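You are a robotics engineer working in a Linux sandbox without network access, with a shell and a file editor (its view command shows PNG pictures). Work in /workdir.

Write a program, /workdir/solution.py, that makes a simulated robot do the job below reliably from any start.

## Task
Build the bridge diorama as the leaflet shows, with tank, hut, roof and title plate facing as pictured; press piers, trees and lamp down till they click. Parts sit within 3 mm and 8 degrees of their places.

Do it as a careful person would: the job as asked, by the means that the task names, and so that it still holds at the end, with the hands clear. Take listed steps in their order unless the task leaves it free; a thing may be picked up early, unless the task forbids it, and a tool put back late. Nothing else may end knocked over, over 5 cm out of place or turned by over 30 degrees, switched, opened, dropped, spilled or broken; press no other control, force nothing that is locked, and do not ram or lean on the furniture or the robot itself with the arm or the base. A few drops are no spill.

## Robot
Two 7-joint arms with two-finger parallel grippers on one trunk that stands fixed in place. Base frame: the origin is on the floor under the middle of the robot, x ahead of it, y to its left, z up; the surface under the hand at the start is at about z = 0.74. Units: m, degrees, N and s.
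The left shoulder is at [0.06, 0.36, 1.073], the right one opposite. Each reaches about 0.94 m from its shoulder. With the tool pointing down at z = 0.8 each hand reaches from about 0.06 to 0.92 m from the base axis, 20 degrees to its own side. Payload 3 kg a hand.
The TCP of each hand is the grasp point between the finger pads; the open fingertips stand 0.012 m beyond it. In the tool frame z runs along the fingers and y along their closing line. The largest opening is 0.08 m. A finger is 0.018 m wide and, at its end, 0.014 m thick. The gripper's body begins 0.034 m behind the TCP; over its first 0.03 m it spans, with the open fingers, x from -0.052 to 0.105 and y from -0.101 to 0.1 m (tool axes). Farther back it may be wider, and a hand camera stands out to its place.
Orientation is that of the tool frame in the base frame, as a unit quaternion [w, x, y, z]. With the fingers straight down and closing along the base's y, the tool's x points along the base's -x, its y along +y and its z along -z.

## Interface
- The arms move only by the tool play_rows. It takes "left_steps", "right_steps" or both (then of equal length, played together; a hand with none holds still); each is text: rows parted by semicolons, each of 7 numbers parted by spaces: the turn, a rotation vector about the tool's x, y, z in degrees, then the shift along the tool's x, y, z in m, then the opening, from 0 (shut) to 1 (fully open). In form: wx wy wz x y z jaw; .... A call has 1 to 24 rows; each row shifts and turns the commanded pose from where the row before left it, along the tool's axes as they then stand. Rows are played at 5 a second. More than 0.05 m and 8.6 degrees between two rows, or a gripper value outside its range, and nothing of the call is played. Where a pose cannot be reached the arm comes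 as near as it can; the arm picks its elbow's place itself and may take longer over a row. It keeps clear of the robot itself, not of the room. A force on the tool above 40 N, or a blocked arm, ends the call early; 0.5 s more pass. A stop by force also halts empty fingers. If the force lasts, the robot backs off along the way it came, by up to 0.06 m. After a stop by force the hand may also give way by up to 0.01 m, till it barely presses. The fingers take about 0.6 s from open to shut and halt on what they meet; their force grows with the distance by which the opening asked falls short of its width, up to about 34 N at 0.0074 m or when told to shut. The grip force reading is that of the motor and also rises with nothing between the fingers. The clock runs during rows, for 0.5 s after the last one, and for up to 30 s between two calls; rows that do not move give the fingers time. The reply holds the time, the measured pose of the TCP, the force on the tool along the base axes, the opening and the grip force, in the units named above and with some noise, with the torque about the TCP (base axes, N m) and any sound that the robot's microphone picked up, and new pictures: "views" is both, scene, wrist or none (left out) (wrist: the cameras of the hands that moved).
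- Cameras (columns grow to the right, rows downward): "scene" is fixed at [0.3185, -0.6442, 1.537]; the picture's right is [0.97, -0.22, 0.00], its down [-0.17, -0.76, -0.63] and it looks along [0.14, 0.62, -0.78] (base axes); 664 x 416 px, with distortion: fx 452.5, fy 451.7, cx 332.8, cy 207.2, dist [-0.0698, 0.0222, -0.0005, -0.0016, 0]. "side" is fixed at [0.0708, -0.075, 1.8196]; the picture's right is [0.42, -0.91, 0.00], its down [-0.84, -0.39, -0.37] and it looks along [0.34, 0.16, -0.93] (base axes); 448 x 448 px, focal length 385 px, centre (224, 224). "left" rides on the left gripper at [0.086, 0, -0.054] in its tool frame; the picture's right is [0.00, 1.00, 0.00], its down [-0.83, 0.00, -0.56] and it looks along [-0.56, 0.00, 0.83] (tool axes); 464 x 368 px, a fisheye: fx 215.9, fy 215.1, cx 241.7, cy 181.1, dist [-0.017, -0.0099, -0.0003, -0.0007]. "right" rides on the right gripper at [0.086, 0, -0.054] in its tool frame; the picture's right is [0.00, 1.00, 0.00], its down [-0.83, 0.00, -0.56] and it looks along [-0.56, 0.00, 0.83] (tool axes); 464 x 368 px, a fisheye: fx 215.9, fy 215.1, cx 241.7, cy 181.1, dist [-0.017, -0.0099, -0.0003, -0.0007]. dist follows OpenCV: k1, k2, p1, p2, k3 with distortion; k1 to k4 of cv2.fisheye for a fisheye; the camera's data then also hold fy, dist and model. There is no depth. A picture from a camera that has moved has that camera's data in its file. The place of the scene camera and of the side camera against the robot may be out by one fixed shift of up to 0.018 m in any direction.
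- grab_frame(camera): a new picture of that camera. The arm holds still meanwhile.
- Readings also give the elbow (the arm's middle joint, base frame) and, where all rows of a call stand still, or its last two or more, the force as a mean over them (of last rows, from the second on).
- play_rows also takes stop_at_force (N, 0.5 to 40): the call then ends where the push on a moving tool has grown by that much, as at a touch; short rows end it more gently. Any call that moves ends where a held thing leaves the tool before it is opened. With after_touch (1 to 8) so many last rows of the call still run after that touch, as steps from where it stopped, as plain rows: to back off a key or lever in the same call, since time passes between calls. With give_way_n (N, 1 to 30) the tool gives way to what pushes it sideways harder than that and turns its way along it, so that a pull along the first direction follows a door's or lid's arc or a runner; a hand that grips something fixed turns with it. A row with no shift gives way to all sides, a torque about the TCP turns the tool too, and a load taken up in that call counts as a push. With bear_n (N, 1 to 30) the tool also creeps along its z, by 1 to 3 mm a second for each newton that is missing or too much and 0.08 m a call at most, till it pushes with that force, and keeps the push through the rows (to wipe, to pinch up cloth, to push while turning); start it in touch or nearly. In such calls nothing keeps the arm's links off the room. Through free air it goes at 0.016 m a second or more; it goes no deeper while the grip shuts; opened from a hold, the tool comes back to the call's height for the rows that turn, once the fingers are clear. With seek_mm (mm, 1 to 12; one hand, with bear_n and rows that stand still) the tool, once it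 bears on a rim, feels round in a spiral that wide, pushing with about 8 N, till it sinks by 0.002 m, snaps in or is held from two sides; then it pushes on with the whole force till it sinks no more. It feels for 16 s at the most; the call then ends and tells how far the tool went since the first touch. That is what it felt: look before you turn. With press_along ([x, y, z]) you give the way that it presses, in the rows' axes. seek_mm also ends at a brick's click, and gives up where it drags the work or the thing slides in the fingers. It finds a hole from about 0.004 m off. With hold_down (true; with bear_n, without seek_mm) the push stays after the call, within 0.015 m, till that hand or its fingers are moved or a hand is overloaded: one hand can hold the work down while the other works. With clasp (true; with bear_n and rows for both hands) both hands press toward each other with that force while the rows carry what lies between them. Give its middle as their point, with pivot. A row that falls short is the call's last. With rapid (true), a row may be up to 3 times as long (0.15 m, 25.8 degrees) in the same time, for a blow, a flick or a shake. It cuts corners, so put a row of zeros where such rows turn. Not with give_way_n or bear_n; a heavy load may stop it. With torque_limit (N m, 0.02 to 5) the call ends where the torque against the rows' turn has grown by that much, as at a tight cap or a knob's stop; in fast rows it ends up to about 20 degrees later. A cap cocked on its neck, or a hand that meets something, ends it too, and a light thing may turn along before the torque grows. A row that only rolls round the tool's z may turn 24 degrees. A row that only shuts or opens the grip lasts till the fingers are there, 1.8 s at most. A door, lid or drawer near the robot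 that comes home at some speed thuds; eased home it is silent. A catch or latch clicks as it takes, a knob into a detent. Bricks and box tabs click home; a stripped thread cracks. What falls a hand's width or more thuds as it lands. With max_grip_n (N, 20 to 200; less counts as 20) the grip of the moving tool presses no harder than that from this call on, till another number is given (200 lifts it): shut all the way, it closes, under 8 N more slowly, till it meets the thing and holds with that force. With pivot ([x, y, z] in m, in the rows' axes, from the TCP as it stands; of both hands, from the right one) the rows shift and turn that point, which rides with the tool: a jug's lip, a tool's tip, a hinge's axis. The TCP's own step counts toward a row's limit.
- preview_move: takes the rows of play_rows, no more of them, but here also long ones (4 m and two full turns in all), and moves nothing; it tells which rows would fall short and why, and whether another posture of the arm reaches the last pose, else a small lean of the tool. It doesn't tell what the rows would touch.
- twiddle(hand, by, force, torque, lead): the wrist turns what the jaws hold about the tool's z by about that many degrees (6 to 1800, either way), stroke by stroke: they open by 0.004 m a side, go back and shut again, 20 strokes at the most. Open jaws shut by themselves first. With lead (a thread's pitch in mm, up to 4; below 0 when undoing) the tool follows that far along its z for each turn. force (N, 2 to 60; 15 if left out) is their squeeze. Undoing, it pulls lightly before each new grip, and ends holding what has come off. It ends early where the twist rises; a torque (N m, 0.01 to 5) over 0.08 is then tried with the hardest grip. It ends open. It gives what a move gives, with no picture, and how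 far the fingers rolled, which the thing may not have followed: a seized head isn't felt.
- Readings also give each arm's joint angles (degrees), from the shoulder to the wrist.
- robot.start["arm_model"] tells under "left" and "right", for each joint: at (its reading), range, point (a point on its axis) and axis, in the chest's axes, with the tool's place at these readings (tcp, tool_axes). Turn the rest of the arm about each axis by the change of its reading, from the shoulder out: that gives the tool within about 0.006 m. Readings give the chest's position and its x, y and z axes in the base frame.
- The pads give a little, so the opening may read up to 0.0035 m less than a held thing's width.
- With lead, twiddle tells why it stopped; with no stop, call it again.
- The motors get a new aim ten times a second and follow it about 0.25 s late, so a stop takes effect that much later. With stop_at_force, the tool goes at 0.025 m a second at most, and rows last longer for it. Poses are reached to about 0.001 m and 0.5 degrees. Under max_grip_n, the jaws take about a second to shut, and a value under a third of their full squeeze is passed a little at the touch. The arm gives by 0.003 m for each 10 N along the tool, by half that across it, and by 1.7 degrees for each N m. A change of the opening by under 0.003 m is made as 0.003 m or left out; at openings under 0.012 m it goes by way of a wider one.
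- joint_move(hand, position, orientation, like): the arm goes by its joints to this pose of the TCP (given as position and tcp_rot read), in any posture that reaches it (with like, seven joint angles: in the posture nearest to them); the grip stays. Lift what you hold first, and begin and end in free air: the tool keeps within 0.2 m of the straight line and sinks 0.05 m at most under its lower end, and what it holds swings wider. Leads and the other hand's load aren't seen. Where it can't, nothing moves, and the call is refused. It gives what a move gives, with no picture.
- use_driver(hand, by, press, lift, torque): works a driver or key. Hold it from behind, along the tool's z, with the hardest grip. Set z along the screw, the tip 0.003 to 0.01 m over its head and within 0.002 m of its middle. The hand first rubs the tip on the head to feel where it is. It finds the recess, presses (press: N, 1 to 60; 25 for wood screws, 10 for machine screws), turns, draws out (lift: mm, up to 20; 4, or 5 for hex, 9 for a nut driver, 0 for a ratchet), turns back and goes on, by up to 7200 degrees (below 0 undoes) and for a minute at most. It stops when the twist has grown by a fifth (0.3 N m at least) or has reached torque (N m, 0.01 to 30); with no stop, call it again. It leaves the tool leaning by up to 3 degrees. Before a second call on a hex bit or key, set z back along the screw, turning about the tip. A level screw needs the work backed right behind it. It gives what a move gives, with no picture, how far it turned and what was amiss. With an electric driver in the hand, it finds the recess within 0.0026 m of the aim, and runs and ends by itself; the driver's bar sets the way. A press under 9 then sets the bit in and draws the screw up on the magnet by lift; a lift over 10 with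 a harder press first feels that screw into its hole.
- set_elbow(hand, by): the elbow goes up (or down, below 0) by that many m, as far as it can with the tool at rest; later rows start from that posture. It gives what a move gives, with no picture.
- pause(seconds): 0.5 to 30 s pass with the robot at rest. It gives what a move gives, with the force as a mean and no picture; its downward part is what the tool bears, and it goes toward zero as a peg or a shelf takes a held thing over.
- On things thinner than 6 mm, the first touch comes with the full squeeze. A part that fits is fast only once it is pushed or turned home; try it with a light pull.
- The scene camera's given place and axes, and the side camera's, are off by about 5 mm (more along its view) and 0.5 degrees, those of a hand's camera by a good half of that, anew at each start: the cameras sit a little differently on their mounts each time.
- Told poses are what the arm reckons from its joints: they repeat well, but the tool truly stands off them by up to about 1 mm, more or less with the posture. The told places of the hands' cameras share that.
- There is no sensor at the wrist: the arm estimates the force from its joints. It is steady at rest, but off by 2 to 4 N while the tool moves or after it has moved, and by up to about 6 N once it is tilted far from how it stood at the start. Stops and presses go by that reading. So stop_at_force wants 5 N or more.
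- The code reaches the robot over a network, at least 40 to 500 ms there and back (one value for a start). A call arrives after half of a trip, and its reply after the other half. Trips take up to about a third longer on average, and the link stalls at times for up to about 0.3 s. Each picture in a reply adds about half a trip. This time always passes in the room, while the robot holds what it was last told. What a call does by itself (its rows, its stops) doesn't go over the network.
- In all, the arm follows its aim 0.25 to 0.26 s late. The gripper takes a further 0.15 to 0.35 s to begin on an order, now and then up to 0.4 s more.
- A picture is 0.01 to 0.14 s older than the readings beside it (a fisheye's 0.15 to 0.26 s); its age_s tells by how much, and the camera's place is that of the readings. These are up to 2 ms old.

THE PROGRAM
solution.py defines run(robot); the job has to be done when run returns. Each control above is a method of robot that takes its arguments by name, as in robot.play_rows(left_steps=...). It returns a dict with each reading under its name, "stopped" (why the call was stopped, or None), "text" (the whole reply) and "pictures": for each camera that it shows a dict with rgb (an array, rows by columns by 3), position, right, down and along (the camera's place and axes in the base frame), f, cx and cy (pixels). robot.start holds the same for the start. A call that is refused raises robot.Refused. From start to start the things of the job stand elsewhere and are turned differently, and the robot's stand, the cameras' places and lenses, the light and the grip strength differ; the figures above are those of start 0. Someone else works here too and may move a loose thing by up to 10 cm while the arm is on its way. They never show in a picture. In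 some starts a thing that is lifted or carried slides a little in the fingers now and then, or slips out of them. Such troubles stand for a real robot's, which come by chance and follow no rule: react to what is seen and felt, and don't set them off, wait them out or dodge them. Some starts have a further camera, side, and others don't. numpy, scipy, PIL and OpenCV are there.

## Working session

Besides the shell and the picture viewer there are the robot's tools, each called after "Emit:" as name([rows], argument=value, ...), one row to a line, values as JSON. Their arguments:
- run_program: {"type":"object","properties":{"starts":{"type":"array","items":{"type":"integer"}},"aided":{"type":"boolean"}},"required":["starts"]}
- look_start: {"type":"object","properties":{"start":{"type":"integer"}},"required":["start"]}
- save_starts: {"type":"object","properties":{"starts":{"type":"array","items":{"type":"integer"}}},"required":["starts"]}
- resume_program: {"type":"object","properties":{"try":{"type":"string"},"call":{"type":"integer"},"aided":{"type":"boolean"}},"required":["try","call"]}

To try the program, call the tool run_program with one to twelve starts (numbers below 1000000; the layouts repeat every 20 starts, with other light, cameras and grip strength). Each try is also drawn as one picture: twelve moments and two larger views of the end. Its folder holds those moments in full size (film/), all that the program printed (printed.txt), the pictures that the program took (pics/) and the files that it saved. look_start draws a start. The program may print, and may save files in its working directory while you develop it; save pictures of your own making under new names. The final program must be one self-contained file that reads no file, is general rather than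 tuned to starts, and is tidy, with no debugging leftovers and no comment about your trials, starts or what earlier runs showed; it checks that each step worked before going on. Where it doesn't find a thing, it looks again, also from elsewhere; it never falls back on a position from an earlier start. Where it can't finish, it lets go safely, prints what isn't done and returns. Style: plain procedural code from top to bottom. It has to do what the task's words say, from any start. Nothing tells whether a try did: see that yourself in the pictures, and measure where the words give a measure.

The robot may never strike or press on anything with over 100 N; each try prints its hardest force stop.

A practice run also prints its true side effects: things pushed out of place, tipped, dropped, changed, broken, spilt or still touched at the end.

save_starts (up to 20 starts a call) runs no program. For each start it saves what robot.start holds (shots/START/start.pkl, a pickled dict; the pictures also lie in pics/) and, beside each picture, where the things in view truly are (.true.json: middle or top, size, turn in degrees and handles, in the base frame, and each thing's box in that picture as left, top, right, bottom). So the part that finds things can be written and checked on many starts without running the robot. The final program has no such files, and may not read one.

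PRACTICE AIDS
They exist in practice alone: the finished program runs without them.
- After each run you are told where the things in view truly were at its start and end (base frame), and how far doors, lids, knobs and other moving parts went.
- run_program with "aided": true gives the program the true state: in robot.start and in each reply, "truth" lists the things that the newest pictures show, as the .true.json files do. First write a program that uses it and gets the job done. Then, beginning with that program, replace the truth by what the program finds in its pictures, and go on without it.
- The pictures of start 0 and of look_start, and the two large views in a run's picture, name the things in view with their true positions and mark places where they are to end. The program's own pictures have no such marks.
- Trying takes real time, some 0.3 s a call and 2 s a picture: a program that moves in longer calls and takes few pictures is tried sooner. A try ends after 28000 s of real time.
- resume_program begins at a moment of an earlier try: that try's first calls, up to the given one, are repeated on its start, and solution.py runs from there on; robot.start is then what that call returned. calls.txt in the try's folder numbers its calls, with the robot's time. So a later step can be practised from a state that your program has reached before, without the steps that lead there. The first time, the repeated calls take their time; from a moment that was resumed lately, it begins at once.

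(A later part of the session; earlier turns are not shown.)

```bash
cd /workdir; cat src/40_arm*
```

```text
# ---------------------------------------------------------------- arm kinematics and clearance

POSTURE_WEIGHTS = np.array([0.3, 0.1, 1.0, 0.0, 0.5, 0.0, 0.0])
STRETCHED_ELBOW = math.radians(30)
LONGEST_SWING = 1.4
PARKED = np.array([-0.3, -0.55, 0, 2.3, 0, 1.0, 0])
HAND_BALLS = np.array([(0, 0, -260, 60), (0, 0, -200, 60), (0, 0, -140, 60), (0, 0, -78, 56),
                       (0, 68, -72, 48), (0, -68, -72, 48), (0, -70, -140, 35),
                       (93, 0, -66, 24)]) * MM


def forward(hand, q):
    """Tool poses, joint places and joint axes for a batch of postures."""
    arm = arms[hand]
    R, t = np.tile(np.eye(3), (len(q), 1, 1)), np.zeros((len(q), 3))
    joints, axes = np.zeros((2, len(q), 7, 3))
    for i in range(7):
        joints[:, i], axes[:, i] = R @ arm.points[i] + t, R @ arm.axes[i]
        K = np.cross(np.eye(3), arm.axes[i])
        angle = (q[:, i] - arm.zero[i])[:, None, None]
        R = R @ (np.eye(3) + np.sin(angle) * K + (1 - np.cos(angle)) * (K @ K))
        t = joints[:, i] - R @ arm.points[i]
    T = np.tile(np.eye(4), (len(q), 1, 1))
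    T[:, :3, :3], T[:, :3, 3] = R, t
    return T @ arm.tool, joints, axes


def strain(hand, q):
    """How awkward postures are, and the slope of that."""
    low, high = arms[hand].limits
    near = np.maximum(0, q - high + 0.4) - np.maximum(0, low + 0.4 - q)
    return (POSTURE_WEIGHTS * q * q + 12 * near * near).sum(-1), 2 * POSTURE_WEIGHTS * q + 24 * near


def inverse(hand, targets, q, rounds=25, ease=0.0):
    """Postures near q that reach the targets, and their strain (infinite where none does)."""
    low, high = arms[hand].limits
    for k in range(rounds):
        T, joints, axes = forward(hand, q)
        error = np.c_[targets[:, :3, 3] - T[:, :3, 3], 0.3 * rotvec(targets[:, :3, :3] @ T[:, :3, :3].swapaxes(1, 2))]
        Jt = np.concatenate([np.cross(axes, T[:, None, :3, 3] - joints), 0.3 * axes], 2)
        J = Jt.swapaxes(1, 2)
        relief = np.clip(-ease * strain(hand, q)[1], -0.1, 0.1)[..., None] * (k < rounds - 6)
        step = relief + Jt @ np.linalg.solve(J @ Jt + 2e-4 * np.eye(6), error[..., None] - J @ relief)
        q = q + step[..., 0] * 0.4 / np.maximum(0.4, np.abs(step).max(1))
        if ease and k < rounds / 3:
            middle = (low[6] + high[6]) / 2
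            q[:, 6] = middle + (q[:, 6] - middle + math.pi) % (2 * math.pi) - math.pi
            q[:, :6] = np.clip(q[:, :6], low[:6] + 0.06, high[:6] - 0.06)
        else:
            q = np.clip(q, low + 0.06, high - 0.06)
    return q, np.where(np.linalg.norm(error, axis=1) < MM, strain(hand, q)[0], np.inf)


def postures(hand, targets):
    """The easiest posture for each target pose, and its strain."""
    targets = np.repeat(np.array(targets), 3, axis=0)
    offset = targets[:, :3, 3] - arms[hand].points[0]
    seeds = np.tile([[0, 0.3, 0, 2.2, roll, 0.7, 0] for roll in (-1, 0, 1)], (len(targets) // 3, 1))
    seeds[:, 0] = -SIDE[hand] * np.arctan2(offset[:, 1], offset[:, 0])
    q, cost = inverse(hand, targets, seeds, rounds=50, ease=0.08)
    best = cost.reshape(-1, 3).argmin(1) + np.arange(0, len(cost), 3)
    return q[best], cost[best]


def arm_balls(hand, q):
    """Centres and radii of balls: four up to the elbow, eight down to the flange, then on hand and load."""
    T, joints, axes = forward(hand, q)
    shoulder, bend, elbow, wrist = joints[:, [0, 2, 3, 4]].transpose(1, 0, 2)
    links = [shoulder - (0, 0, 0.27), shoulder - (0, 0, 0.14), shoulder, (shoulder + bend) / 2, elbow,
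             (2 * elbow + wrist) / 3, (elbow + 2 * wrist) / 3, wrist + 0.05 * axes[:, 5],
             wrist - 0.05 * axes[:, 5]]
    riders = np.r_[HAND_BALLS, [(0, side * (arms[hand].jaw * 0.04 + 0.011), -0.006, 0.024) for side in BOTH]]
    load = arms[hand].load
    if load:
        skin = SHAPES[load.kind].skin
        riders = np.r_[riders, [(*point, 0.006) for point in apply(inv(load.held), skin[::len(skin) // 40])]]
    riding = riders[:, :3] @ T[:, :3, :3].swapaxes(1, 2) + T[:, None, :3, 3]
    return (np.concatenate([np.stack(links, 1), riding], 1),
            np.r_[0.11, 0.1, 0.11, 0.09, 0.11, 0.1, 0.1, 0.075, 0.075, riders[:, 3]])


def other(hand):
    return HANDS[hand == "left"]


def obstacles(without=None):
    """Points on all that stands on the table."""
    standing = [thing for thing in world.things if thing.name != getattr(without, "name", None) and not thing.hand]
    return np.concatenate([world.clutter] + [apply(thing.pose, SHAPES[thing.kind].skin) for thing in standing])


def arm_clearance(hand, q, tree, in_transit=False, beside=PARKED):
    """Least room round an arm per posture, the other arm standing beside it; in transit also round the hand."""
    centres, radii = arm_balls(hand, q)
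    own = np.linalg.norm(centres[:, 9:17, None] - centres[:, None, :4], axis=3) - radii[9:17, None] - radii[:4]
    span = slice(4, None if in_transit else 12)
    room = np.minimum(tree.query(centres[:, span], distance_upper_bound=0.2)[0], centres[:, span, 2] - TABLE)
    walls = (np.array([world.back, world.left]) + 0.01 - centres[:, span, :2]).min(2)
    room = np.minimum(room, walls) - radii[span]
    if in_transit and arms[hand].load:
        room = np.c_[room, centres[:, -1, :2] - (world.front, world.right)]
    theirs, their_radii = arm_balls(other(hand), np.atleast_2d(beside))
    between = np.linalg.norm(centres[:, 4:, None] - theirs[:, None], axis=3) - radii[4:, None] - their_radii
    return np.minimum.reduce([room.min(1), between.min((1, 2)) - 0.01, own.min((1, 2)) + 0.02])


# ---------------------------------------------------------------- moving

def tool_pose(hand):
    w, x, y, z = world.reading[hand + "_tcp_rot"]
    return frame(world.reading[hand + "_position"], Rotation.from_quat([x, y, z, w]).as_matrix())


def take_reading(reply):
    world.reading = reply
    for hand in HANDS:
        arms[hand].q = np.radians(reply[hand + "_joint angles"])


def take_reply(hand, reply):
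    """Notes what a move has reported; returns why the arm stopped early, if it did."""
    take_reading(reply)
    world.heard += str(reply.get("heard", ""))
    if reply["stopped"]:
        arms[hand].aim = tool_pose(hand)
        if arms[hand].load and "left the tool" in reply["stopped"]:
            raise Trouble(f"the {arms[hand].load.kind} has slipped out of the fingers")
    return reply["stopped"]


def play(hand, rows, **options):
    """Plays rows and follows the commanded pose; returns why the arm stopped early, if it did."""
    arm = arms[hand]
    for i in range(0, len(rows), 24):
        text = ";".join(" ".join(f"{v:.6f}" for v in (*np.degrees(row[3:]), *row[:3], arm.jaw))
                        for row in rows[i:i + 24])
        try:
            reply = world.robot.play_rows(**{hand + "_steps": text}, **options)
        except world.robot.Refused as refusal:
            raise Trouble(f"the {hand} arm refused a move") from refusal
        if take_reply(hand, reply):
            return reply["stopped"]
        for row in rows[i:i + 24]:
            arm.aim = arm.aim @ twist(row)
    return None


def glide(hand, *targets, step=0.03, rest=1, **options):
    """Moves the tool along straight lines through the targets."""
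    rows, at = [], arms[hand].aim
    for target in targets:
        way, spin = target[:3, 3] - at[:3, 3], rotvec(inv(at) @ target)
        count = int(max(np.linalg.norm(way) / step, np.linalg.norm(spin) / 0.13)) + 1
        for _ in range(count):
            rows.append(np.r_[at[:3, :3].T @ way, spin] / count)
            at = at @ twist(rows[-1])
    return play(hand, rows + [np.zeros(6)] * rest, **options)


def set_jaws(hand, millimetres):
    arms[hand].jaw = min(1.0, millimetres / 80)
    play(hand, [np.zeros(6)])


def swing(hand, q, target):
    """One move by the joints; a move that the robot refuses is made in two halves or, if short, straight."""
    arm = arms[hand]
    x, y, z, w = Rotation.from_matrix(target[:3, :3]).as_quat().tolist()
    try:
        reply = world.robot.joint_move(hand=hand, position=target[:3, 3].tolist(),
                                       orientation=[w, x, y, z], like=np.degrees(q).tolist())
        arm.aim = target
        stopped = take_reply(hand, reply)
    except world.robot.Refused:
        if np.abs(q - arm.q).max() > 0.4:
            half = (q + arm.q) / 2
            swing(hand, half, forward(hand, half[None])[0][0])
            return swing(hand, q, target)
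        stopped = glide(hand, target)
    if stopped or apart(tool_pose(hand), target)[0] > 5:
        arm.aim = tool_pose(hand)
        raise Trouble(f"the {hand} arm was stopped on its way")


def route(hand, goal, beside=PARKED):
    """Postures that lead the arm to the goal posture with room to spare, or None."""
    start, tree = arms[hand].q, cKDTree(obstacles())
    low, high = arms[hand].limits

    def raised(q, height):
        lifted, cost = inverse(hand, shift(0, 0, height) @ forward(hand, q[None])[0], q[None])
        leaned = q - np.array([0, 1, 0, 0.3, 0, -0.7, 0]) * height / 450
        return lifted[0] if np.isfinite(cost[0]) else np.clip(leaned, low + 0.06, high - 0.06)

    def free(i, j):
        count = int(np.abs(stops[j] - stops[i]).max() / 0.06) + 3
        growth = np.linspace(0, 0.004 * count, count)
        wanted = np.minimum(0.03, np.minimum(room[i] + growth, room[j] + growth[::-1])) - 0.003
        return (arm_clearance(hand, np.linspace(stops[i], stops[j], count), tree, True, beside) > wanted).all()

    stops = np.array([start, goal])
    room = np.minimum(0.03, arm_clearance(hand, stops, tree, True, beside))
    room -= 0.3 * np.abs(room) + 0.002
    if free(0, 1):
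        return [goal]
    stops = np.array([start, goal] + [raised(q, height) for height in (50, 110, 200, 320)
                                      for q in (start, goal, (start + goal) / 2)])
    stops = np.r_[stops, np.clip(stops[8:] + np.random.default_rng(0).normal(0, 0.4, (6, 6, 7)),
                                 low + 0.1, high - 0.1).reshape(-1, 7)]
    room = np.r_[room, [0.03] * (len(stops) - 2)]
    legs = 0.6 + np.linalg.norm((stops[:, None] - stops) * (1, 1, 1, 1, 0.6, 0.6, 0.3), axis=2)
    cramped = 2 + np.flatnonzero(arm_clearance(hand, stops[2:], tree, True, beside) < 0.03)
    legs[cramped] = legs[:, cramped] = legs[0, 1] = legs[1, 0] = np.inf
    proven = set()
    while True:
        lengths, toward_goal = dijkstra(legs, indices=1, return_predecessors=True)
        if np.isinf(lengths[0]):
            return None
        way = [0]
        while way[-1] != 1:
            way.append(toward_goal[way[-1]])
        for i, j in zip(way, way[1:]):
            if (i, j) not in proven and not free(i, j):
                legs[i, j] = legs[j, i] = np.inf
                break
            proven.add((i, j))
        else:
            return list(stops[way[1:]])


def follow_route(hand, q, target):
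    """Goes to a posture by swings that are short enough to keep to the planned way."""
    way = route(hand, q, arms[other(hand)].q)
    if way is None:
        raise Trouble(f"the {hand} arm has no free way")
    vias = [via for start, end in zip([arms[hand].q] + way, way)
            for via in np.linspace(start, end, int(np.abs(end - start).max() / LONGEST_SWING) + 2)[1:]]
    for via in vias[:-1]:
        swing(hand, via, forward(hand, via[None])[0][0])
    swing(hand, q, target)


def park(hand):
    """Folds an arm up on its own side, out of the other's way."""
    if not arms[hand].parked:
        q = np.r_[PARKED[:6], arms[hand].q[6].clip(-2.5, 1.0)]
        follow_route(hand, q, forward(hand, q[None])[0][0])
        arms[hand].parked = True


def travel(hand, q, target):
    """Takes the tool to a pose in free air, in the posture q."""
    park(other(hand))
    arms[hand].parked = False
    follow_route(hand, q, target)


def set_up(robot):
    start = robot.start
    world.robot, world.heard, world.things = robot, "", []
    world.doubt, world.dice = 0, np.random.default_rng(0)
    for hand in HANDS:
        model, chest = start["arm_model"][hand], np.array(start["chest position"])
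        axes = Rotation.from_matrix(np.array(model["tool_axes"]).T).as_matrix()
        arms[hand] = Record(zero=np.radians(model["at"]), limits=np.radians(model["range"]).T,
                            points=model["point"] + chest, axes=unit(model["axis"]),
                            tool=frame(model["tcp"] + chest, axes), jaw=1.0, load=None, parked=False)
        arms[hand].limits[0, 3] = STRETCHED_ELBOW
    take_reading(start)
    for hand in HANDS:
        arm, picture = arms[hand], start["pictures"][hand]
        arm.aim = tool_pose(hand)
        arm.mount = arm.told_mount = inv(arm.aim) @ told_camera(picture)
```

```bash
cd /workdir; cat src/45_look*
```

```text
# ---------------------------------------------------------------- looking

SWEEP_HEIGHT = 1.06
SWEEP = [(0.42, 0.42, 30), (0.7, 0.42, 10), (0.7, 0.1, 10), (0.42, 0.1, 30)]
# Bearing, slants and distance of the views by which the cameras are calibrated.
BASE_VIEWS = [(60, (15, 26, 35), 0.25), (120, (35, 45), 0.17), (160, (15, 26, 35), 0.25),
              (200, (35, 45), 0.15), (240, (15, 26, 35), 0.25), (300, (26, 40), 0.2)]
SEEN_FROM_AFAR = 0.34
SEEN_FROM_NEAR = 0.38


def snapshot(hand):
    play(hand, [np.zeros(6)])
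    view = make_view(hand, world.robot.grab_frame(camera=hand)["pictures"][hand])
    load = arms[hand].load
    if load:
        load.pose = view.tool @ inv(load.held)
    return view


def look_from(hands, poses):
    """A picture from the easiest of these tool poses, or None if none can be reached."""
    tree, choices = cKDTree(obstacles()), []
    for hand in hands if poses else []:
        q, cost = postures(hand, poses)
        cost = cost + 0.5 * np.abs(q - arms[hand].q).max(1) + 1.5 * arms[hand].parked
        free = np.isfinite(cost) & (arm_clearance(hand, q, tree, True) > 0.015)
        choices += [(cost[i], hand, q[i], poses[i]) for i in np.flatnonzero(free)]
    for _, hand, q, pose in sorted(choices, key=lambda choice: choice[0])[:4]:
        if route(hand, q):
            travel(hand, q, pose)
            return snapshot(hand)
    return None


def look_at(point, bearings, slants, distance, hands=HANDS):
    """A picture of a point from one of these bearings and slants, past the leaflet."""
    poses = []
    for bearing, slant, tilt in product(bearings, slants, (26, 40)):
        axes = turn("z", bearing + 180) @ turn("y", tilt - slant) @ DOWN
        toward_eye = apply(turn("z", bearing) @ turn("y", slant), (0, 0, 1))
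        line = apply(inv(world.leaflet.pose), point + np.outer(np.linspace(0, distance, 12), toward_eye))
        if outside(SHAPES["leaflet"], line).min() > 0.01:
            poses.append(frame(point + distance * toward_eye - apply(axes, arms["left"].mount[:3, 3])) @ axes)
    return look_from(hands, poses)


def sweep(offset=0):
    """Pictures of the whole table from above, by both hands."""
    views = [look_from([hand], [frame((x - offset, (y + offset) * SIDE[hand], SWEEP_HEIGHT + extra))
                                @ turn("y", pitch) @ DOWN for extra in (0, 0.05)])
             for hand in HANDS for x, y, pitch in SWEEP]
    return [view for view in views if view]


def find(kind, views, *where):
    """Adds a thing of this kind to the known ones if the views show one that is not known yet."""
    thing = Record(kind=kind, name=len(world.things), hand=None, seat=None, lost=False, examined=False,
                   misses=0, handled=False, clicked=False, tumbled=False, sure=False)
    ranked = search(thing, views, *where)
    if ranked and ranked[0][0] > SEEN_FROM_AFAR * (0.75 if kind == "truss" else 1):
        thing.pose = ranked[0][1]
        world.things.append(thing)
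        return thing
    return None


def look_for(kind, views):
    """Finds one more part of a kind, if need be by closer pictures of its likeliest places."""
    part = find(kind, views)
    for place in [] if part else likely_places(Record(kind=kind, name=None), views)[:3]:
        part = part or find(kind, all_round(place, [], 3, 0.24), place, 0.1)
    return part


def calibrate_on_base(views):
    """Adds near views of the base and calibrates the cameras on them; False if the base was moved meanwhile."""
    base = world.base
    near = [look_at(middle_of(base), (bearing - 20, bearing, bearing + 20), slants, distance, [hand])
            for hand, (bearing, slants, distance) in product(HANDS[::-1], BASE_VIEWS)]
    near = [view for view in near if view]
    views += near
    calibrate(base, views)
    base.pose = rank(base, both_ways(base.pose), near)[0][1]
    calibrate(base, views)
    fits = [rank(base, [base.pose], [view])[0] for view in near]
    return all(quality > SEEN_FROM_AFAR and apart(pose, base.pose)[0] < 4 for quality, pose in fits)


def survey():
    """Finds the table, the base, the leaflet and the parts, and calibrates the cameras on the base."""
    world.back, world.left, world.base, world.leaflet = 1.3, 0.64, None, None
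    world.clutter = level_grid(0.55, 1.3, -0.8, 0.8, 0.02, SWEEP_HEIGHT - 0.055).reshape(-1, 3)
    for hand in HANDS:
        glide(hand, frame((0, 0, max(0, SWEEP_HEIGHT - arms[hand].aim[2, 3]))) @ arms[hand].aim)
    views, offsets = [], [0, -0.1, 0.08]
    while offsets and not world.leaflet:
        views += sweep(offsets.pop(0))
        balance_white(views)
        measure_table(views)
        world.base = world.base or find("base", views)
        world.leaflet = world.base and find("leaflet", views, middle_of(world.base), 0.55)
    if not world.leaflet:
        raise Trouble("the base and its leaflet are not to be seen")
    map_clutter(views)
    for tries_left in (2, 1, 0):
        if calibrate_on_base(views) or not tries_left:
            break
        for arm in arms.values():
            arm.mount = arm.told_mount
        views = sweep()
        world.base.pose = next((pose for _, pose in search(world.base, views)), world.base.pose)
        map_clutter(views)
    missing = sorted((kind for kind, *_ in STEPS), key=list(LOOKS).index)
    while True:
        missing = [kind for kind in missing if not find(kind, views)]
        if not missing or not offsets:
            break
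        views += sweep(offsets.pop(0))
    for kind in missing:
        look_for(kind, views)
    map_clutter(views)


def follow_base(views):
    """Fits the base afresh, as the arm sees it from here; what sits on it goes along."""
    base, before = world.base, world.base.pose
    if refine(base, views) < 0.2:
        ranked = search(base, views, middle_of(base))
        found = ranked[0][1] if ranked and ranked[0][0] > SEEN_FROM_AFAR else before
        base.pose = min(both_ways(found), key=lambda pose: apart(pose, before)[1])
    for part in world.things:
        if part.seat is not None:
            part.pose = base.pose @ part.seat
    if np.max(apart(before, base.pose)) > 8:
        raise Trouble("the base has been moved")


def spot_again(part, views):
    """Finds a part at its last place or, unless that was examined, near by; tells whether the views show it."""
    def merit(fit):
        return fit[0] - 0.004 * min(10, mismatch(part.kind, fit[1], part.pose))

    quality, pose = max(rank(part, nudged(part.pose), views), key=merit)
    skin = SHAPES[part.kind].skin
    last_place = cKDTree(apply(pose, skin))
    for _, rival in [] if part.examined else search(part, views, middle_of(part), 0.16)[:3]:
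        overlaps = last_place.query(apply(rival, skin))[0].min() < 3 * MM
        if mismatch(part.kind, rival, pose) > 5 and (overlaps or quality < SEEN_FROM_NEAR + 0.1):
            quality, pose = max([(quality, pose)] + rank(part, nudged(rival), views), key=merit)
    if quality > SEEN_FROM_NEAR:
        part.sure = part.sure and mismatch(part.kind, pose, part.pose) < 10
        part.pose = pose
    return quality > SEEN_FROM_NEAR


def check_neighbours(part, view):
    """Follows the base and the loose parts near by that are no longer where they were."""
    if in_sight(world.base, view) > 0.4 and agreement(world.base, [view]) < 0.5:
        follow_base([view])
    for thing in loose_parts():
        if (thing is not part and not thing.lost and np.linalg.norm(middle_of(thing) - view.tool[:3, 3]) < 0.22
                and in_sight(thing, view) > 0.8 and agreement(thing, [view]) < 0.4):
            spot_again(thing, [view])


def look_round(point, views, slants, distance):
    """Adds a picture of a point from a side that the views have not had yet."""
    taken = [unit((camera(view)[:3, 3] - point)[:2]) for view in views]
    bearings = [bearing for bearing in range(0, 360, 20)
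                if all(side @ turn("z", bearing)[:2, 0] < 0.5 for side in taken)]
    view = look_at(point, bearings, slants, distance)
    views += [view] if view else []
    return view


def all_round(point, views, count, distance):
    """The views, filled up to a number with pictures of a point from other sides."""
    while len(views) < count and look_round(point, views, (30, 42), distance):
        pass
    return views


def make_sure(part, views):
    """Adds views of a part from more sides until it is clear which way it faces."""
    near = views[:1]
    while not part.sure and not settle_facing(part, views) and len(near) < 4:
        if not look_round(middle_of(part), near, (50, 60), 0.16):
            break
        views.append(near[-1])
    part.sure = True


def examine(part, point):
    """Looks at a place from several sides; tells whether the part lies there, in whatever way."""
    point = np.r_[point[:2], TABLE + 0.01]
    views = all_round(point, [], 4, 0.24)
    views += all_round(point, [], 3 - len(views), 0.33)
    if len(views) < 2:
        return False
    found = [(quality + FLAT_BONUS, pose) for quality, pose in search(part, views, point, 0.2)[:1]]
    found += search_fallen(part, views, point)
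    found = [entry for entry in found if over_table(apply(entry[1], SHAPES[part.kind].middle))]
    quality, pose = max(found, key=lambda entry: entry[0], default=(0, None))
    if quality > SEEN_FROM_NEAR:
        part.pose, part.lost, part.examined = pose, False, True
        part.sure, part.tumbled = False, part.kind in TUMBLES
        make_sure(part, views)
    return quality > SEEN_FROM_NEAR


def hunt(part):
    """Looks for a part that is not where it was: there, on the base, then over the whole table."""
    if not (examine(part, middle_of(part)) or examine(part, middle_of(world.base))
            or any(examine(part, place) for place in likely_places(part, sweep())[:4])):
        raise Trouble(f"a {part.kind} is not to be seen")


def look_over():
    """Pictures of the diorama from all sides."""
    views = all_round(middle_of(world.base), [], 4, 0.24)
    follow_base(views)
    return views


def clearly_turned(part, views):
    """Whether the views show a part clearly facing another way than it should."""
    guess = Record(**vars(part))
    return settle_facing(guess, views) and mismatch(part.kind, guess.pose, part.pose) > 45


def sits_right(part, views):
    """Measures whether a part is at its seat and faces as it should."""
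    as_seated = rank(part, [part.pose], views, IN_SEAT)[0][0]
    quality, pose = rank(part, nudged(part.pose), views, ANY_WAY)[0]
    middle = frame(SHAPES[part.kind].middle)
    distance, angle = apart(part.pose @ middle, pose @ middle)
    elsewhere = quality > as_seated + 0.04 and (distance > 2.3 or angle > 6)
    return as_seated > 0.3 and not elsewhere and not clearly_turned(part, views)


def inspect(part, views):
    """Judges a fitted part by near pictures from several sides; one that does not sit right counts as lost."""
    follow_base(all_round(middle_of(part), views, 3, 0.18))
    if not sits_right(part, views):
        part.seat, part.lost = None, True
    return not part.lost


def is_seated(part, hand, doubtful):
    """Checks a part that a hand has just left: by one picture, and in doubt from more sides."""
    views = [snapshot(hand)]
    follow_base(views)
    quality, pose = rank(part, nudged(part.pose), views)[0]
    if (not doubtful and quality > SEEN_FROM_NEAR and mismatch(part.kind, pose, part.pose) < 1.5
            and not clearly_turned(part, views)):
        return True
    return inspect(part, views)
```

```bash
cd /workdir; cat src/50_plan*
```

```text
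# ---------------------------------------------------------------- planning

HOVER, STRAIGHT, PARTED, DRAGGED = 70, 30, 130, 40
LEAST_ROOM = 0.8 * MM
WAY = np.array([0, 8, 18, STRAIGHT, 40, 55, HOVER])
HAND = make_shape([("robot", corners) for corners in (
    prism("y", -102, 102, [(x * s, z) for s in BOTH for x, z in ((20, -34), (32, -50), (32, -105))]),
    box(-54, 0, -20, 20, -90, -42),
    prism("y", -14, 14, [(75, -60), (93, -47), (111, -73), (94, -85)]),
    prism("y", -14, 14, [(25, -85), (80, -66), (94, -85), (25, -105)]))], 8)
FINGER = make_shape([("robot", prism("x", -9, 9, [(0, 12), (14, 12), (16, -6), (0, -6)])),
                     ("robot", prism("x", -11, 11, [(5, -6), (16, -6), (25, -22), (25, -36), (5, -36)]))], 5)
ACROSS = turn("z", 90)


def grips(tips, width, opening, way=UPRIGHT, leans=(0, -15, 15, -30, 30), final=True):
    """Grasps that reach down to the points (mm) with the fingertips, leaning about the closing line."""
    found = []
    for tip, lean, flip in product(tips, leans, (0, 180)):
        height = 12 * math.cos(math.radians(lean)) + 9 * abs(math.sin(math.radians(lean)))
        found.append(Record(pose=shift(*tip) @ way @ shift(z=height) @ turn("y", lean) @ turn("z", flip) @ DOWN,
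                            width=width, opening=opening, final=final, cost=final * (lean / 27) ** 2))
    return found


def tilted_grips(tips, width, opening, leans):
    """Grasps in which a lying part can be stood up."""
    return grips(tips, width, opening, leans=[-lean for lean in leans], final=False)


GRASPS = {
    "pier": grips([(0, 0, 9)], 20, 32, ACROSS) + tilted_grips([(-6.9, -36.3, 19.3), (-6.9, 36.3, 19.3)], 15, 30, [60]),
    "deck": grips([(0, 0, 2)], 56, 68),
    "tank": grips([(-15, 0, 6)], 50, 62),
    "truss": grips([(-38, 0, 28.2), (38, 0, 28.2)], 5, 16),
    "plate": grips([(0, 0, 6)], 76, 80, ACROSS),
    "hut": grips([(0, 0, 14)], 36, 48) + grips([(0, 0, 14)], 36, 48, ACROSS),
    "roof": grips([(0, 0, 4)], 42, 54, ACROSS),
    "tree": grips([(0, 0, 42)], 26, 44) + tilted_grips([(-4, 0, 36.4)], 26, 44, [50, 60]),
    "lamp": grips([(0, 0, 32)], 4, 32) + tilted_grips([(-9, 0, 29.2)], 4, 32, [47])
    + tilted_grips([(-9, 0, 27)], 4, 32, [60]),
}
# Points (mm) round which a part can be pinched to get it out of an awkward place or attitude.
PINCHES = {
    "pier": [(0, y, 10) for y in (-36, -15, 15, 36)], "deck": [(x, 0, 5) for x in (-55, 0, 55)],
    "tank": [(-45, 0, 12), (-18, 0, 14), (12, 0, 12)], "plate": [(x, 0, 5) for x in (-26, 0, 26)],
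    "truss": [(x, 0, z) for x in (-42, 0, 42) for z in (4, 30)], "hut": [(0, 0, 9), (0, 0, 25)],
    "roof": [(0, 0, 9)], "tree": [(0, 0, 44)], "lamp": [(0, 0, 10), (0, 0, 36)],
}


def table_room(tool, grasp):
    tips = np.array(box(-9, 9, -grasp.opening / 2 - 14, grasp.opening / 2 + 14, 0, 12)) * MM
    return min(apply(tool, tips)[:, 2].min() + 3 * MM, apply(tool, HAND.vertices)[:, 2].min()) - TABLE


def hand_room(tool, grasp, points, offsets):
    """Room round the hand at a grasp, shifted by each of the offsets; the fingers need less than the body."""
    local = apply(inv(tool), points[np.linalg.norm(points - apply(tool, (0.02, 0, -0.05)), axis=1) < 0.2])
    local = (local - (offsets @ tool[:3, :3])[:, None]).reshape(-1, 3)
    body = outside(HAND, local[local[:, 2] < -0.02]).min(initial=0.02)
    local = local[(local[:, 2] < 0.03) & (np.abs(local[:, 0]) < 0.03)]
    local[:, 1] = np.abs(local[:, 1])
    local[:, 1] -= np.clip(local[:, 1] - 0.007, grasp.width * MM / 2, grasp.opening * MM / 2)
    return min(body - 1.5 * MM, outside(FINGER, local).min(initial=0.02))


def pinch(kind, pose, tool, back):
    """The grasp of a part between fingers that stand at least so far (mm) back from a tool pose, or None."""
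    skin = SHAPES[kind].skin
    local = apply(inv(tool) @ pose, skin) / MM
    between = local[(np.abs(local[:, 0]) < 11) & (local[:, 2] < 13), 1]
    grasp = Record(width=np.ptp(between), opening=min(80, np.ptp(between) + 12), final=False)
    tool = tool @ shift(y=(between.min() + between.max()) / 2)
    back = max(back, (4.2 - table_room(tool, grasp) / MM) / -tool[2, 2])
    grasp.pose, grasp.cost = inv(pose) @ tool @ shift(z=-back), back / 10
    on_pads = local[(np.abs(local[:, 0]) < 9) & (local[:, 2] + back < 9), 1]
    if (back < 13 and len(on_pads) and grasp.width < min(77, np.ptp(on_pads) + 4)
            and outside(HAND, apply(inv(grasp.pose), skin)).min() > 2 * MM):
        return grasp
    return None


def pinches(kind, pose, crooked=False):
    """Grasps from many sides on a part in any pose; crooked ones also meet its faces at an angle."""
    closings = [unit(line * (1, 1, abs(line[2]) > 0.12)) for line in pose[:3, :3].T if abs(line[2]) < 0.7]
    if SYMMETRY.get(kind, 1) > 2:
        closings = [unit(np.cross(pose[:3, 2], (1e-6, 0, 1)))]
    skews, rolls = ((0, -20, 20, -40, 40), (0, -14, 14)) if crooked else ([0], [0])
    found = []
    for point, closing in product(np.array(PINCHES[kind]) * MM, closings):
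        level = unit(np.cross(closing, (0, 0, 1)))
        centre = frame(apply(pose, point), np.array([level, closing, np.cross(level, closing)]).T)
        for skew, roll, lean, flip, back in product(skews, rolls, (0, -22, 22, -42, 42), (0, 180), (0, 8)):
            tool = centre @ turn("z", skew) @ turn("x", roll) @ turn("y", lean) @ turn("z", flip) @ DOWN
            grasp = pinch(kind, pose, tool, back)
            if grasp and not (found and np.allclose(grasp.pose, found[-1].pose)):
                grasp.cost += (skew / 25) ** 2 + (roll / 12) ** 2 + 20 * math.dist(point, SHAPES[kind].middle)
                found.append(grasp)
    return found


def visits(part, poses, holds, swerve=0):
    """The ways to bring a hand with a grasp to a part in one of these poses, best first.

    The empty hand comes and goes along its fingers, the laden hand upright. With a swerve (mm) the outer
    part of both ways bends away from the shoulder."""
    points = obstacles(part)
    tree, found = cKDTree(points), []
    for hand in HANDS:
        tries = [(pose, grasp) for holder, grasp in holds if holder == hand for pose in poses
                 if table_room(pose @ grasp.pose, grasp) > 4 * MM]
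        if not tries:
            continue
        tools = np.array([pose @ grasp.pose for pose, grasp in tries])
        outward = unit((tools[:, :3, 3] - arms[hand].points[0]) * (1, 1, 0))
        bend = outward[:, None] * (np.maximum(0, WAY - STRAIGHT) * swerve / (HOVER - STRAIGHT))[:, None]
        behind, above = (bend - tools[:, None, :3, 2] * WAY[:, None]) * MM, (bend + np.outer(WAY, (0, 0, 1))) * MM
        q, cost = postures(hand, tools)
        arm_room, hovers = arm_clearance(hand, q, tree), []
        for offsets in (behind, above):
            hover = tools.copy()
            hover[:, :3, 3] += offsets[:, -1]
            q_hover, cost_hover = inverse(hand, hover, q, 14, 0.03)
            cost, arm_room = np.maximum(cost, cost_hover), np.minimum(arm_room, arm_clearance(hand, q_hover, tree))
            hovers.append(list(zip(q_hover, hover)))
        for i in np.flatnonzero(np.isfinite(cost) & (arm_room > 0.01)):
            pose, grasp = tries[i]
            offsets = np.r_[behind[i], above[i]]
            farthest = (apply(tools[i], HAND.vertices).max(0) + offsets.max(0))[:2]
            room = min(hand_room(tools[i], grasp, points, offsets), *((world.back, world.left) - farthest))
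            if swerve:
                carried = apply(pose, SHAPES[part.kind].skin[::3]) + above[i, WAY > STRAIGHT, None]
                room = min(room, tree.query(carried, distance_upper_bound=0.02)[0].min() - 3 * MM)
            if room > LEAST_ROOM:
                eye = (tools[i] @ arms[hand].mount)[:3, 3]
                line_of_sight = np.linspace(eye, apply(pose, SHAPES[part.kind].middle), 20)
                hidden = tree.query(line_of_sight[:15])[0].min() < 4 * MM
                crowding = 3 * math.exp(-room / 0.0025) + 2 * max(0, 1 - arm_room[i] / 0.05)
                variety = world.doubt * world.dice.random()
                found.append(Record(hand=hand, grasp=grasp, pose=pose, behind=hovers[0][i], above=hovers[1][i],
                                    cost=cost[i] + crowding + 5 * hidden + swerve / 50 + variety))
    return sorted(found, key=lambda visit: visit.cost + visit.grasp.cost)


def ways_to_pick(part, poses, grasps):
    """The visits that take up a part with one of these grasps; for a held part, the hold that it is in."""
    if part.hand:
        return [Record(hand=part.hand, grasp=part.grasp, cost=0)]
    holds = list(product(HANDS, grasps))
    return visits(part, poses, holds) or visits(part, poses, holds, swerve=60)


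def cheapest(moves):
    """The best of some moves, each being its cost, its first visit and its second."""
    return min(moves, key=lambda move: move[0], default=(np.inf, None, None))


def pairs(firsts, seconds):
    """The moves that begin with one of the first visits and end with one of the second."""
    return [(first.cost + second.cost + first.grasp.cost, first, second) for first in firsts for second in seconds
            if first.hand == second.hand and first.grasp is second.grasp]


def best_holds(found, count=4):
    """Hands and grasps of each hand's best visits."""
    return [(hand, grasp) for hand in HANDS for grasp in
            list({id(visit.grasp): visit.grasp for visit in found if visit.hand == hand}.values())[:count]]


def free_spots(part, hands):
    """Free places on the table to put a part down, those first that suit these hands and are not by the edge."""
    radius = SHAPES[part.kind].radius
    spots = level_grid(world.front + radius + 0.025, world.back - 0.2, -0.5, world.left - 0.15, 0.015).reshape(-1, 3)
    room = cKDTree(obstacles(part)[:, :2]).query(spots[:, :2])[0] - radius
    cost = 0.3 * np.linalg.norm(spots - middle_of(part), axis=1) - 3 * np.minimum(room, 0.08)
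    cost += 1.5 * np.maximum(0, world.front + 0.17 - spots[:, 0])
    for hand in hands:
        cost += 6 * (np.linalg.norm((spots - arms[hand].points[0])[:, :2], axis=1) - 0.5) ** 2
    cost[room < 0.015] = np.inf
    while np.isfinite(cost.min()):
        spot = spots[cost.argmin()]
        cost[np.linalg.norm(spots - spot, axis=1) < 0.06] = np.inf
        yield spot


def room_round(part, pose):
    """How far a part in this pose would be from all else on the table."""
    return cKDTree(obstacles(part)).query(apply(pose, SHAPES[part.kind].skin))[0].min()


def can_rest(kind, attitude, grasp):
    """Whether a part can be put on the table in this attitude and grasp."""
    return table_room(resting(kind, attitude, 0, 0) @ grasp.pose, grasp) > 4 * MM


def all_yaws(part, attitude, spot):
    return [resting(part.kind, turn("z", yaw) @ attitude, *spot[:2]) for yaw in range(0, 360, 30)]


def relay(part, attitude, picks, next_holds, further_cost=lambda visit: 0):
    """The best move to a free place, in this attitude, from which one of the next holds can be taken."""
    picks, moves = [visit for visit in picks if can_rest(part.kind, attitude, visit.grasp)], []
    spots = free_spots(part, [picks[0].hand, next_holds[0][0]]) if picks and next_holds else []
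    for tried, spot in enumerate(spots):
        if tried >= (3 if cheapest(moves)[0] < np.inf else 25):
            break
        lays = all_yaws(part, attitude, spot)
        alike = [variants(part.kind, lay)[:1 if attitude is UPRIGHT else None] for lay in lays]
        onward = visits(part, sum(alike, []), next_holds)
        for cost, pick_up, put in pairs(picks, visits(part, lays, best_holds(picks))):
            same = variants(part.kind, put.pose)
            cost += min([visit.cost + further_cost(visit) for visit in onward
                         if np.abs(same - visit.pose).max((1, 2)).min() < 1e-4], default=np.inf)
            moves.append((cost, pick_up, put))
    return cheapest(moves)


def set_aside(part, picks):
    """The best move to a free place, in whatever attitude suits the grasp."""
    moves, attitudes = [], stable_attitudes(SHAPES[part.kind])
    for pick_up, spot in product(picks[:30], list(free_spots(part, HANDS))[:6]):
        attitude = min(attitudes, key=lambda rest: (rest @ pick_up.grasp.pose)[2, 2]
                       - can_rest(part.kind, rest, pick_up.grasp) - 0.5 * (rest[2, 2] > 0.99))
        moves += pairs([pick_up], visits(part, all_yaws(part, attitude, spot), [(pick_up.hand, pick_up.grasp)]))[:1]
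        if len(moves) == 4:
            break
    return cheapest(moves)


def drag_out(part):
    """The best move that draws a part away from its neighbours, with the shut fingertips on its top."""
    skin, points = apply(part.pose, SHAPES[part.kind].skin), obstacles(part)
    tree = cKDTree(points[points[:, 2] > skin[:, 2].min() + 4 * MM])
    top = skin[(skin[:, 2] - 0.5 * np.linalg.norm((skin - middle_of(part))[:, :2], axis=1)).argmax()]
    gains = []
    for bearing in range(0, 360, 20):
        way = turn("z", bearing)[:3, 0] * DRAGGED * MM
        rooms = [tree.query(skin + share * way)[0].min() for share in (0, 0.33, 0.66, 1)]
        if rooms[0] < 0.1 and (skin + 2 * way)[:, 0].min() > world.front:
            gains.append((np.mean(rooms[1:]) - rooms[0], bearing, way))
    moves = []
    for gain, bearing, way in sorted(gains, reverse=True)[:3]:
        touches = []
        for behind, yaw in product((0, 6), range(0, 180, 30)):
            for touch in grips([(-behind, 0, 0)], 0, 0, turn("z", yaw), (0, -15, 15)):
                touch.pose = inv(part.pose) @ frame(top) @ turn("z", bearing) @ touch.pose
                touch.final, touch.cost = False, 3 * touch.cost - behind / 6 - 200 * gain + 6
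                touches.append(touch)
        starts = visits(part, [part.pose], list(product(HANDS, touches))) if gain > 4 * MM else []
        moves += pairs(starts, visits(part, [frame(way) @ part.pose], best_holds(starts)))
    return cheapest(moves)


def hand_points(grasp):
    """Points on the hand and its fingers in a grasp, in the part's axes."""
    finger = np.concatenate([FINGER.skin + (0, span * MM / 2, 0) for span in (grasp.width, grasp.opening)])
    return apply(grasp.pose, np.r_[HAND.skin, finger, finger * (1, -1, 1)])


def meeting(part, picks):
    """The best move that passes a part to the other hand in mid-air, into a grasp in which it can be stood up."""
    takes = pinches(part.kind, on_table(0, 0))
    tree, moves = cKDTree(obstacles(part)), []
    spots = list(free_spots(part, HANDS))[:3]
    for pick_up in picks if spots else []:
        giver, given, taker = pick_up.hand, pick_up.grasp, other(pick_up.hand)
        points, apart_enough = hand_points(given), []
        for take in takes:
            parting = np.r_[np.outer(WAY, -take.pose[:3, 2]), np.outer(WAY, given.pose[:3, 2])] * MM
            room = hand_room(take.pose, take, points, parting)
            apart_enough += [(take.cost - 100 * room, take)] * int(room > 5 * MM)
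        for cost, take in sorted(apart_enough, key=lambda entry: entry[0])[:2]:
            poses = [shift(z=240) @ frame(spot) @ turn("z", yaw * SIDE[taker]) @ turn("y", -pitch)
                     @ turn("z", roll) @ DOWN @ inv(given.pose)
                     for spot, yaw, pitch, roll in product(spots, (50, 90), (20, 50, 80), range(0, 360, 30))]
            q, giving = postures(giver, poses @ given.pose)
            q_take, taking = postures(taker, poses @ take.pose)
            waits = poses @ take.pose @ shift(z=-PARTED)
            q_wait, waiting = inverse(taker, waits, q_take, 14, 0.03)
            q_left, leaving = inverse(giver, poses @ given.pose @ shift(z=-PARTED), q, 14, 0.03)
            room = np.minimum(arm_clearance(taker, q_wait, tree, True, q),
                              arm_clearance(giver, q_left, tree, True, q_take))
            crowding = np.where(room > 0.01, 0.03 / room, np.inf)
            costs = np.maximum(giving, leaving) + np.maximum(taking, waiting) + crowding
            i = costs.argmin()
            moves.append((costs[i] + cost + pick_up.cost + given.cost, pick_up,
                          Record(hand=giver, above=(q[i], poses[i] @ given.pose), pose=poses[i],
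                                 taker=Record(hand=taker, grasp=take, behind=(q_wait[i], waits[i])))))
        if sum(move[0] < np.inf for move in moves) > 4:
            break
    return cheapest(moves)


def aside_options(part):
    """The best moves to a free place: with a square pinch, with a crooked one and by dragging."""
    for surcharge, crooked in ((16, False), (20, True)):
        picks = ways_to_pick(part, [part.pose], pinches(part.kind, part.pose, crooked))
        yield "aside", surcharge, set_aside(part, picks)
    if part.examined:
        yield "drag", 30, drag_out(part)


def move_options(part, goal):
    """The best move of each sort toward a goal, the simplest sort first: its ending, a surcharge and the move."""
    kind, grasps = part.kind, GRASPS[part.kind]
    finals = visits(part, variants(kind, goal), [hold for hold in product(HANDS, grasps) if hold[1].final])
    if not finals:
        return
    least = finals[0].cost + finals[0].grasp.cost

    def stand(picks):
        return relay(part, UPRIGHT, picks, best_holds(finals),
                     lambda visit: cheapest(pairs([visit], finals))[0] - visit.cost - least)

    picks = ways_to_pick(part, variants(kind, part.pose), grasps)
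    cost, pick_up, put = cheapest(pairs(picks, finals))
    yield "insert", 0, (cost - least, pick_up, put)
    yield "lay", 2, stand(picks)
    picks = ways_to_pick(part, [part.pose], pinches(kind, part.pose))
    yield "lay", 3, stand(picks)
    for rest in USUAL_RESTS.get(kind, [])[1:] if picks else []:
        lying = min(variants(kind, rest), key=lambda attitude: (attitude @ picks[0].grasp.pose)[2, 2])
        standing_holds = [hold for hold in product(HANDS, grasps) if can_rest(kind, UPRIGHT, hold[1])]
        yield "lay", 4, relay(part, lying, picks, standing_holds)
    if not part.hand:
        yield "pass", 7, meeting(part, picks)
    yield from aside_options(part)


def plan_move(part, goal):
    """What a part's next move is to end with, and its two visits; without a goal it is only moved aside."""
    least, plan = np.inf, (None, None, None)
    for ending, surcharge, (cost, pick_up, put) in aside_options(part) if goal is None else move_options(part, goal):
        if cost + surcharge < least:
            least, plan = cost + surcharge, (ending, pick_up, put)
        if least < surcharge + 4:
            break
    return plan


def pick_cost(part):
    """The cost of the easiest way to pinch a part where it lies."""
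    for crooked in (False, True):
        picks = ways_to_pick(part, [part.pose], pinches(part.kind, part.pose, crooked))
        if picks:
            return picks[0].cost + picks[0].grasp.cost
    return np.inf


def gets_boxed_in(part):
    """Whether a part will be hard to take up once the steps before its own are done."""
    last = max(number for number, (kind, *_) in enumerate(STEPS) if kind == part.kind)
    built = np.concatenate([apply(world.base.pose @ shift(*place), SHAPES[kind].skin) for kind, *place in STEPS[:last]])
    if cKDTree(built).query(middle_of(part))[0] > 0.15:
        return False
    clutter, cost_now = world.clutter, pick_cost(part)
    world.clutter = np.r_[clutter, built]
    cost_then = pick_cost(part)
    world.clutter = clutter
    return cost_then > cost_now + 2
```

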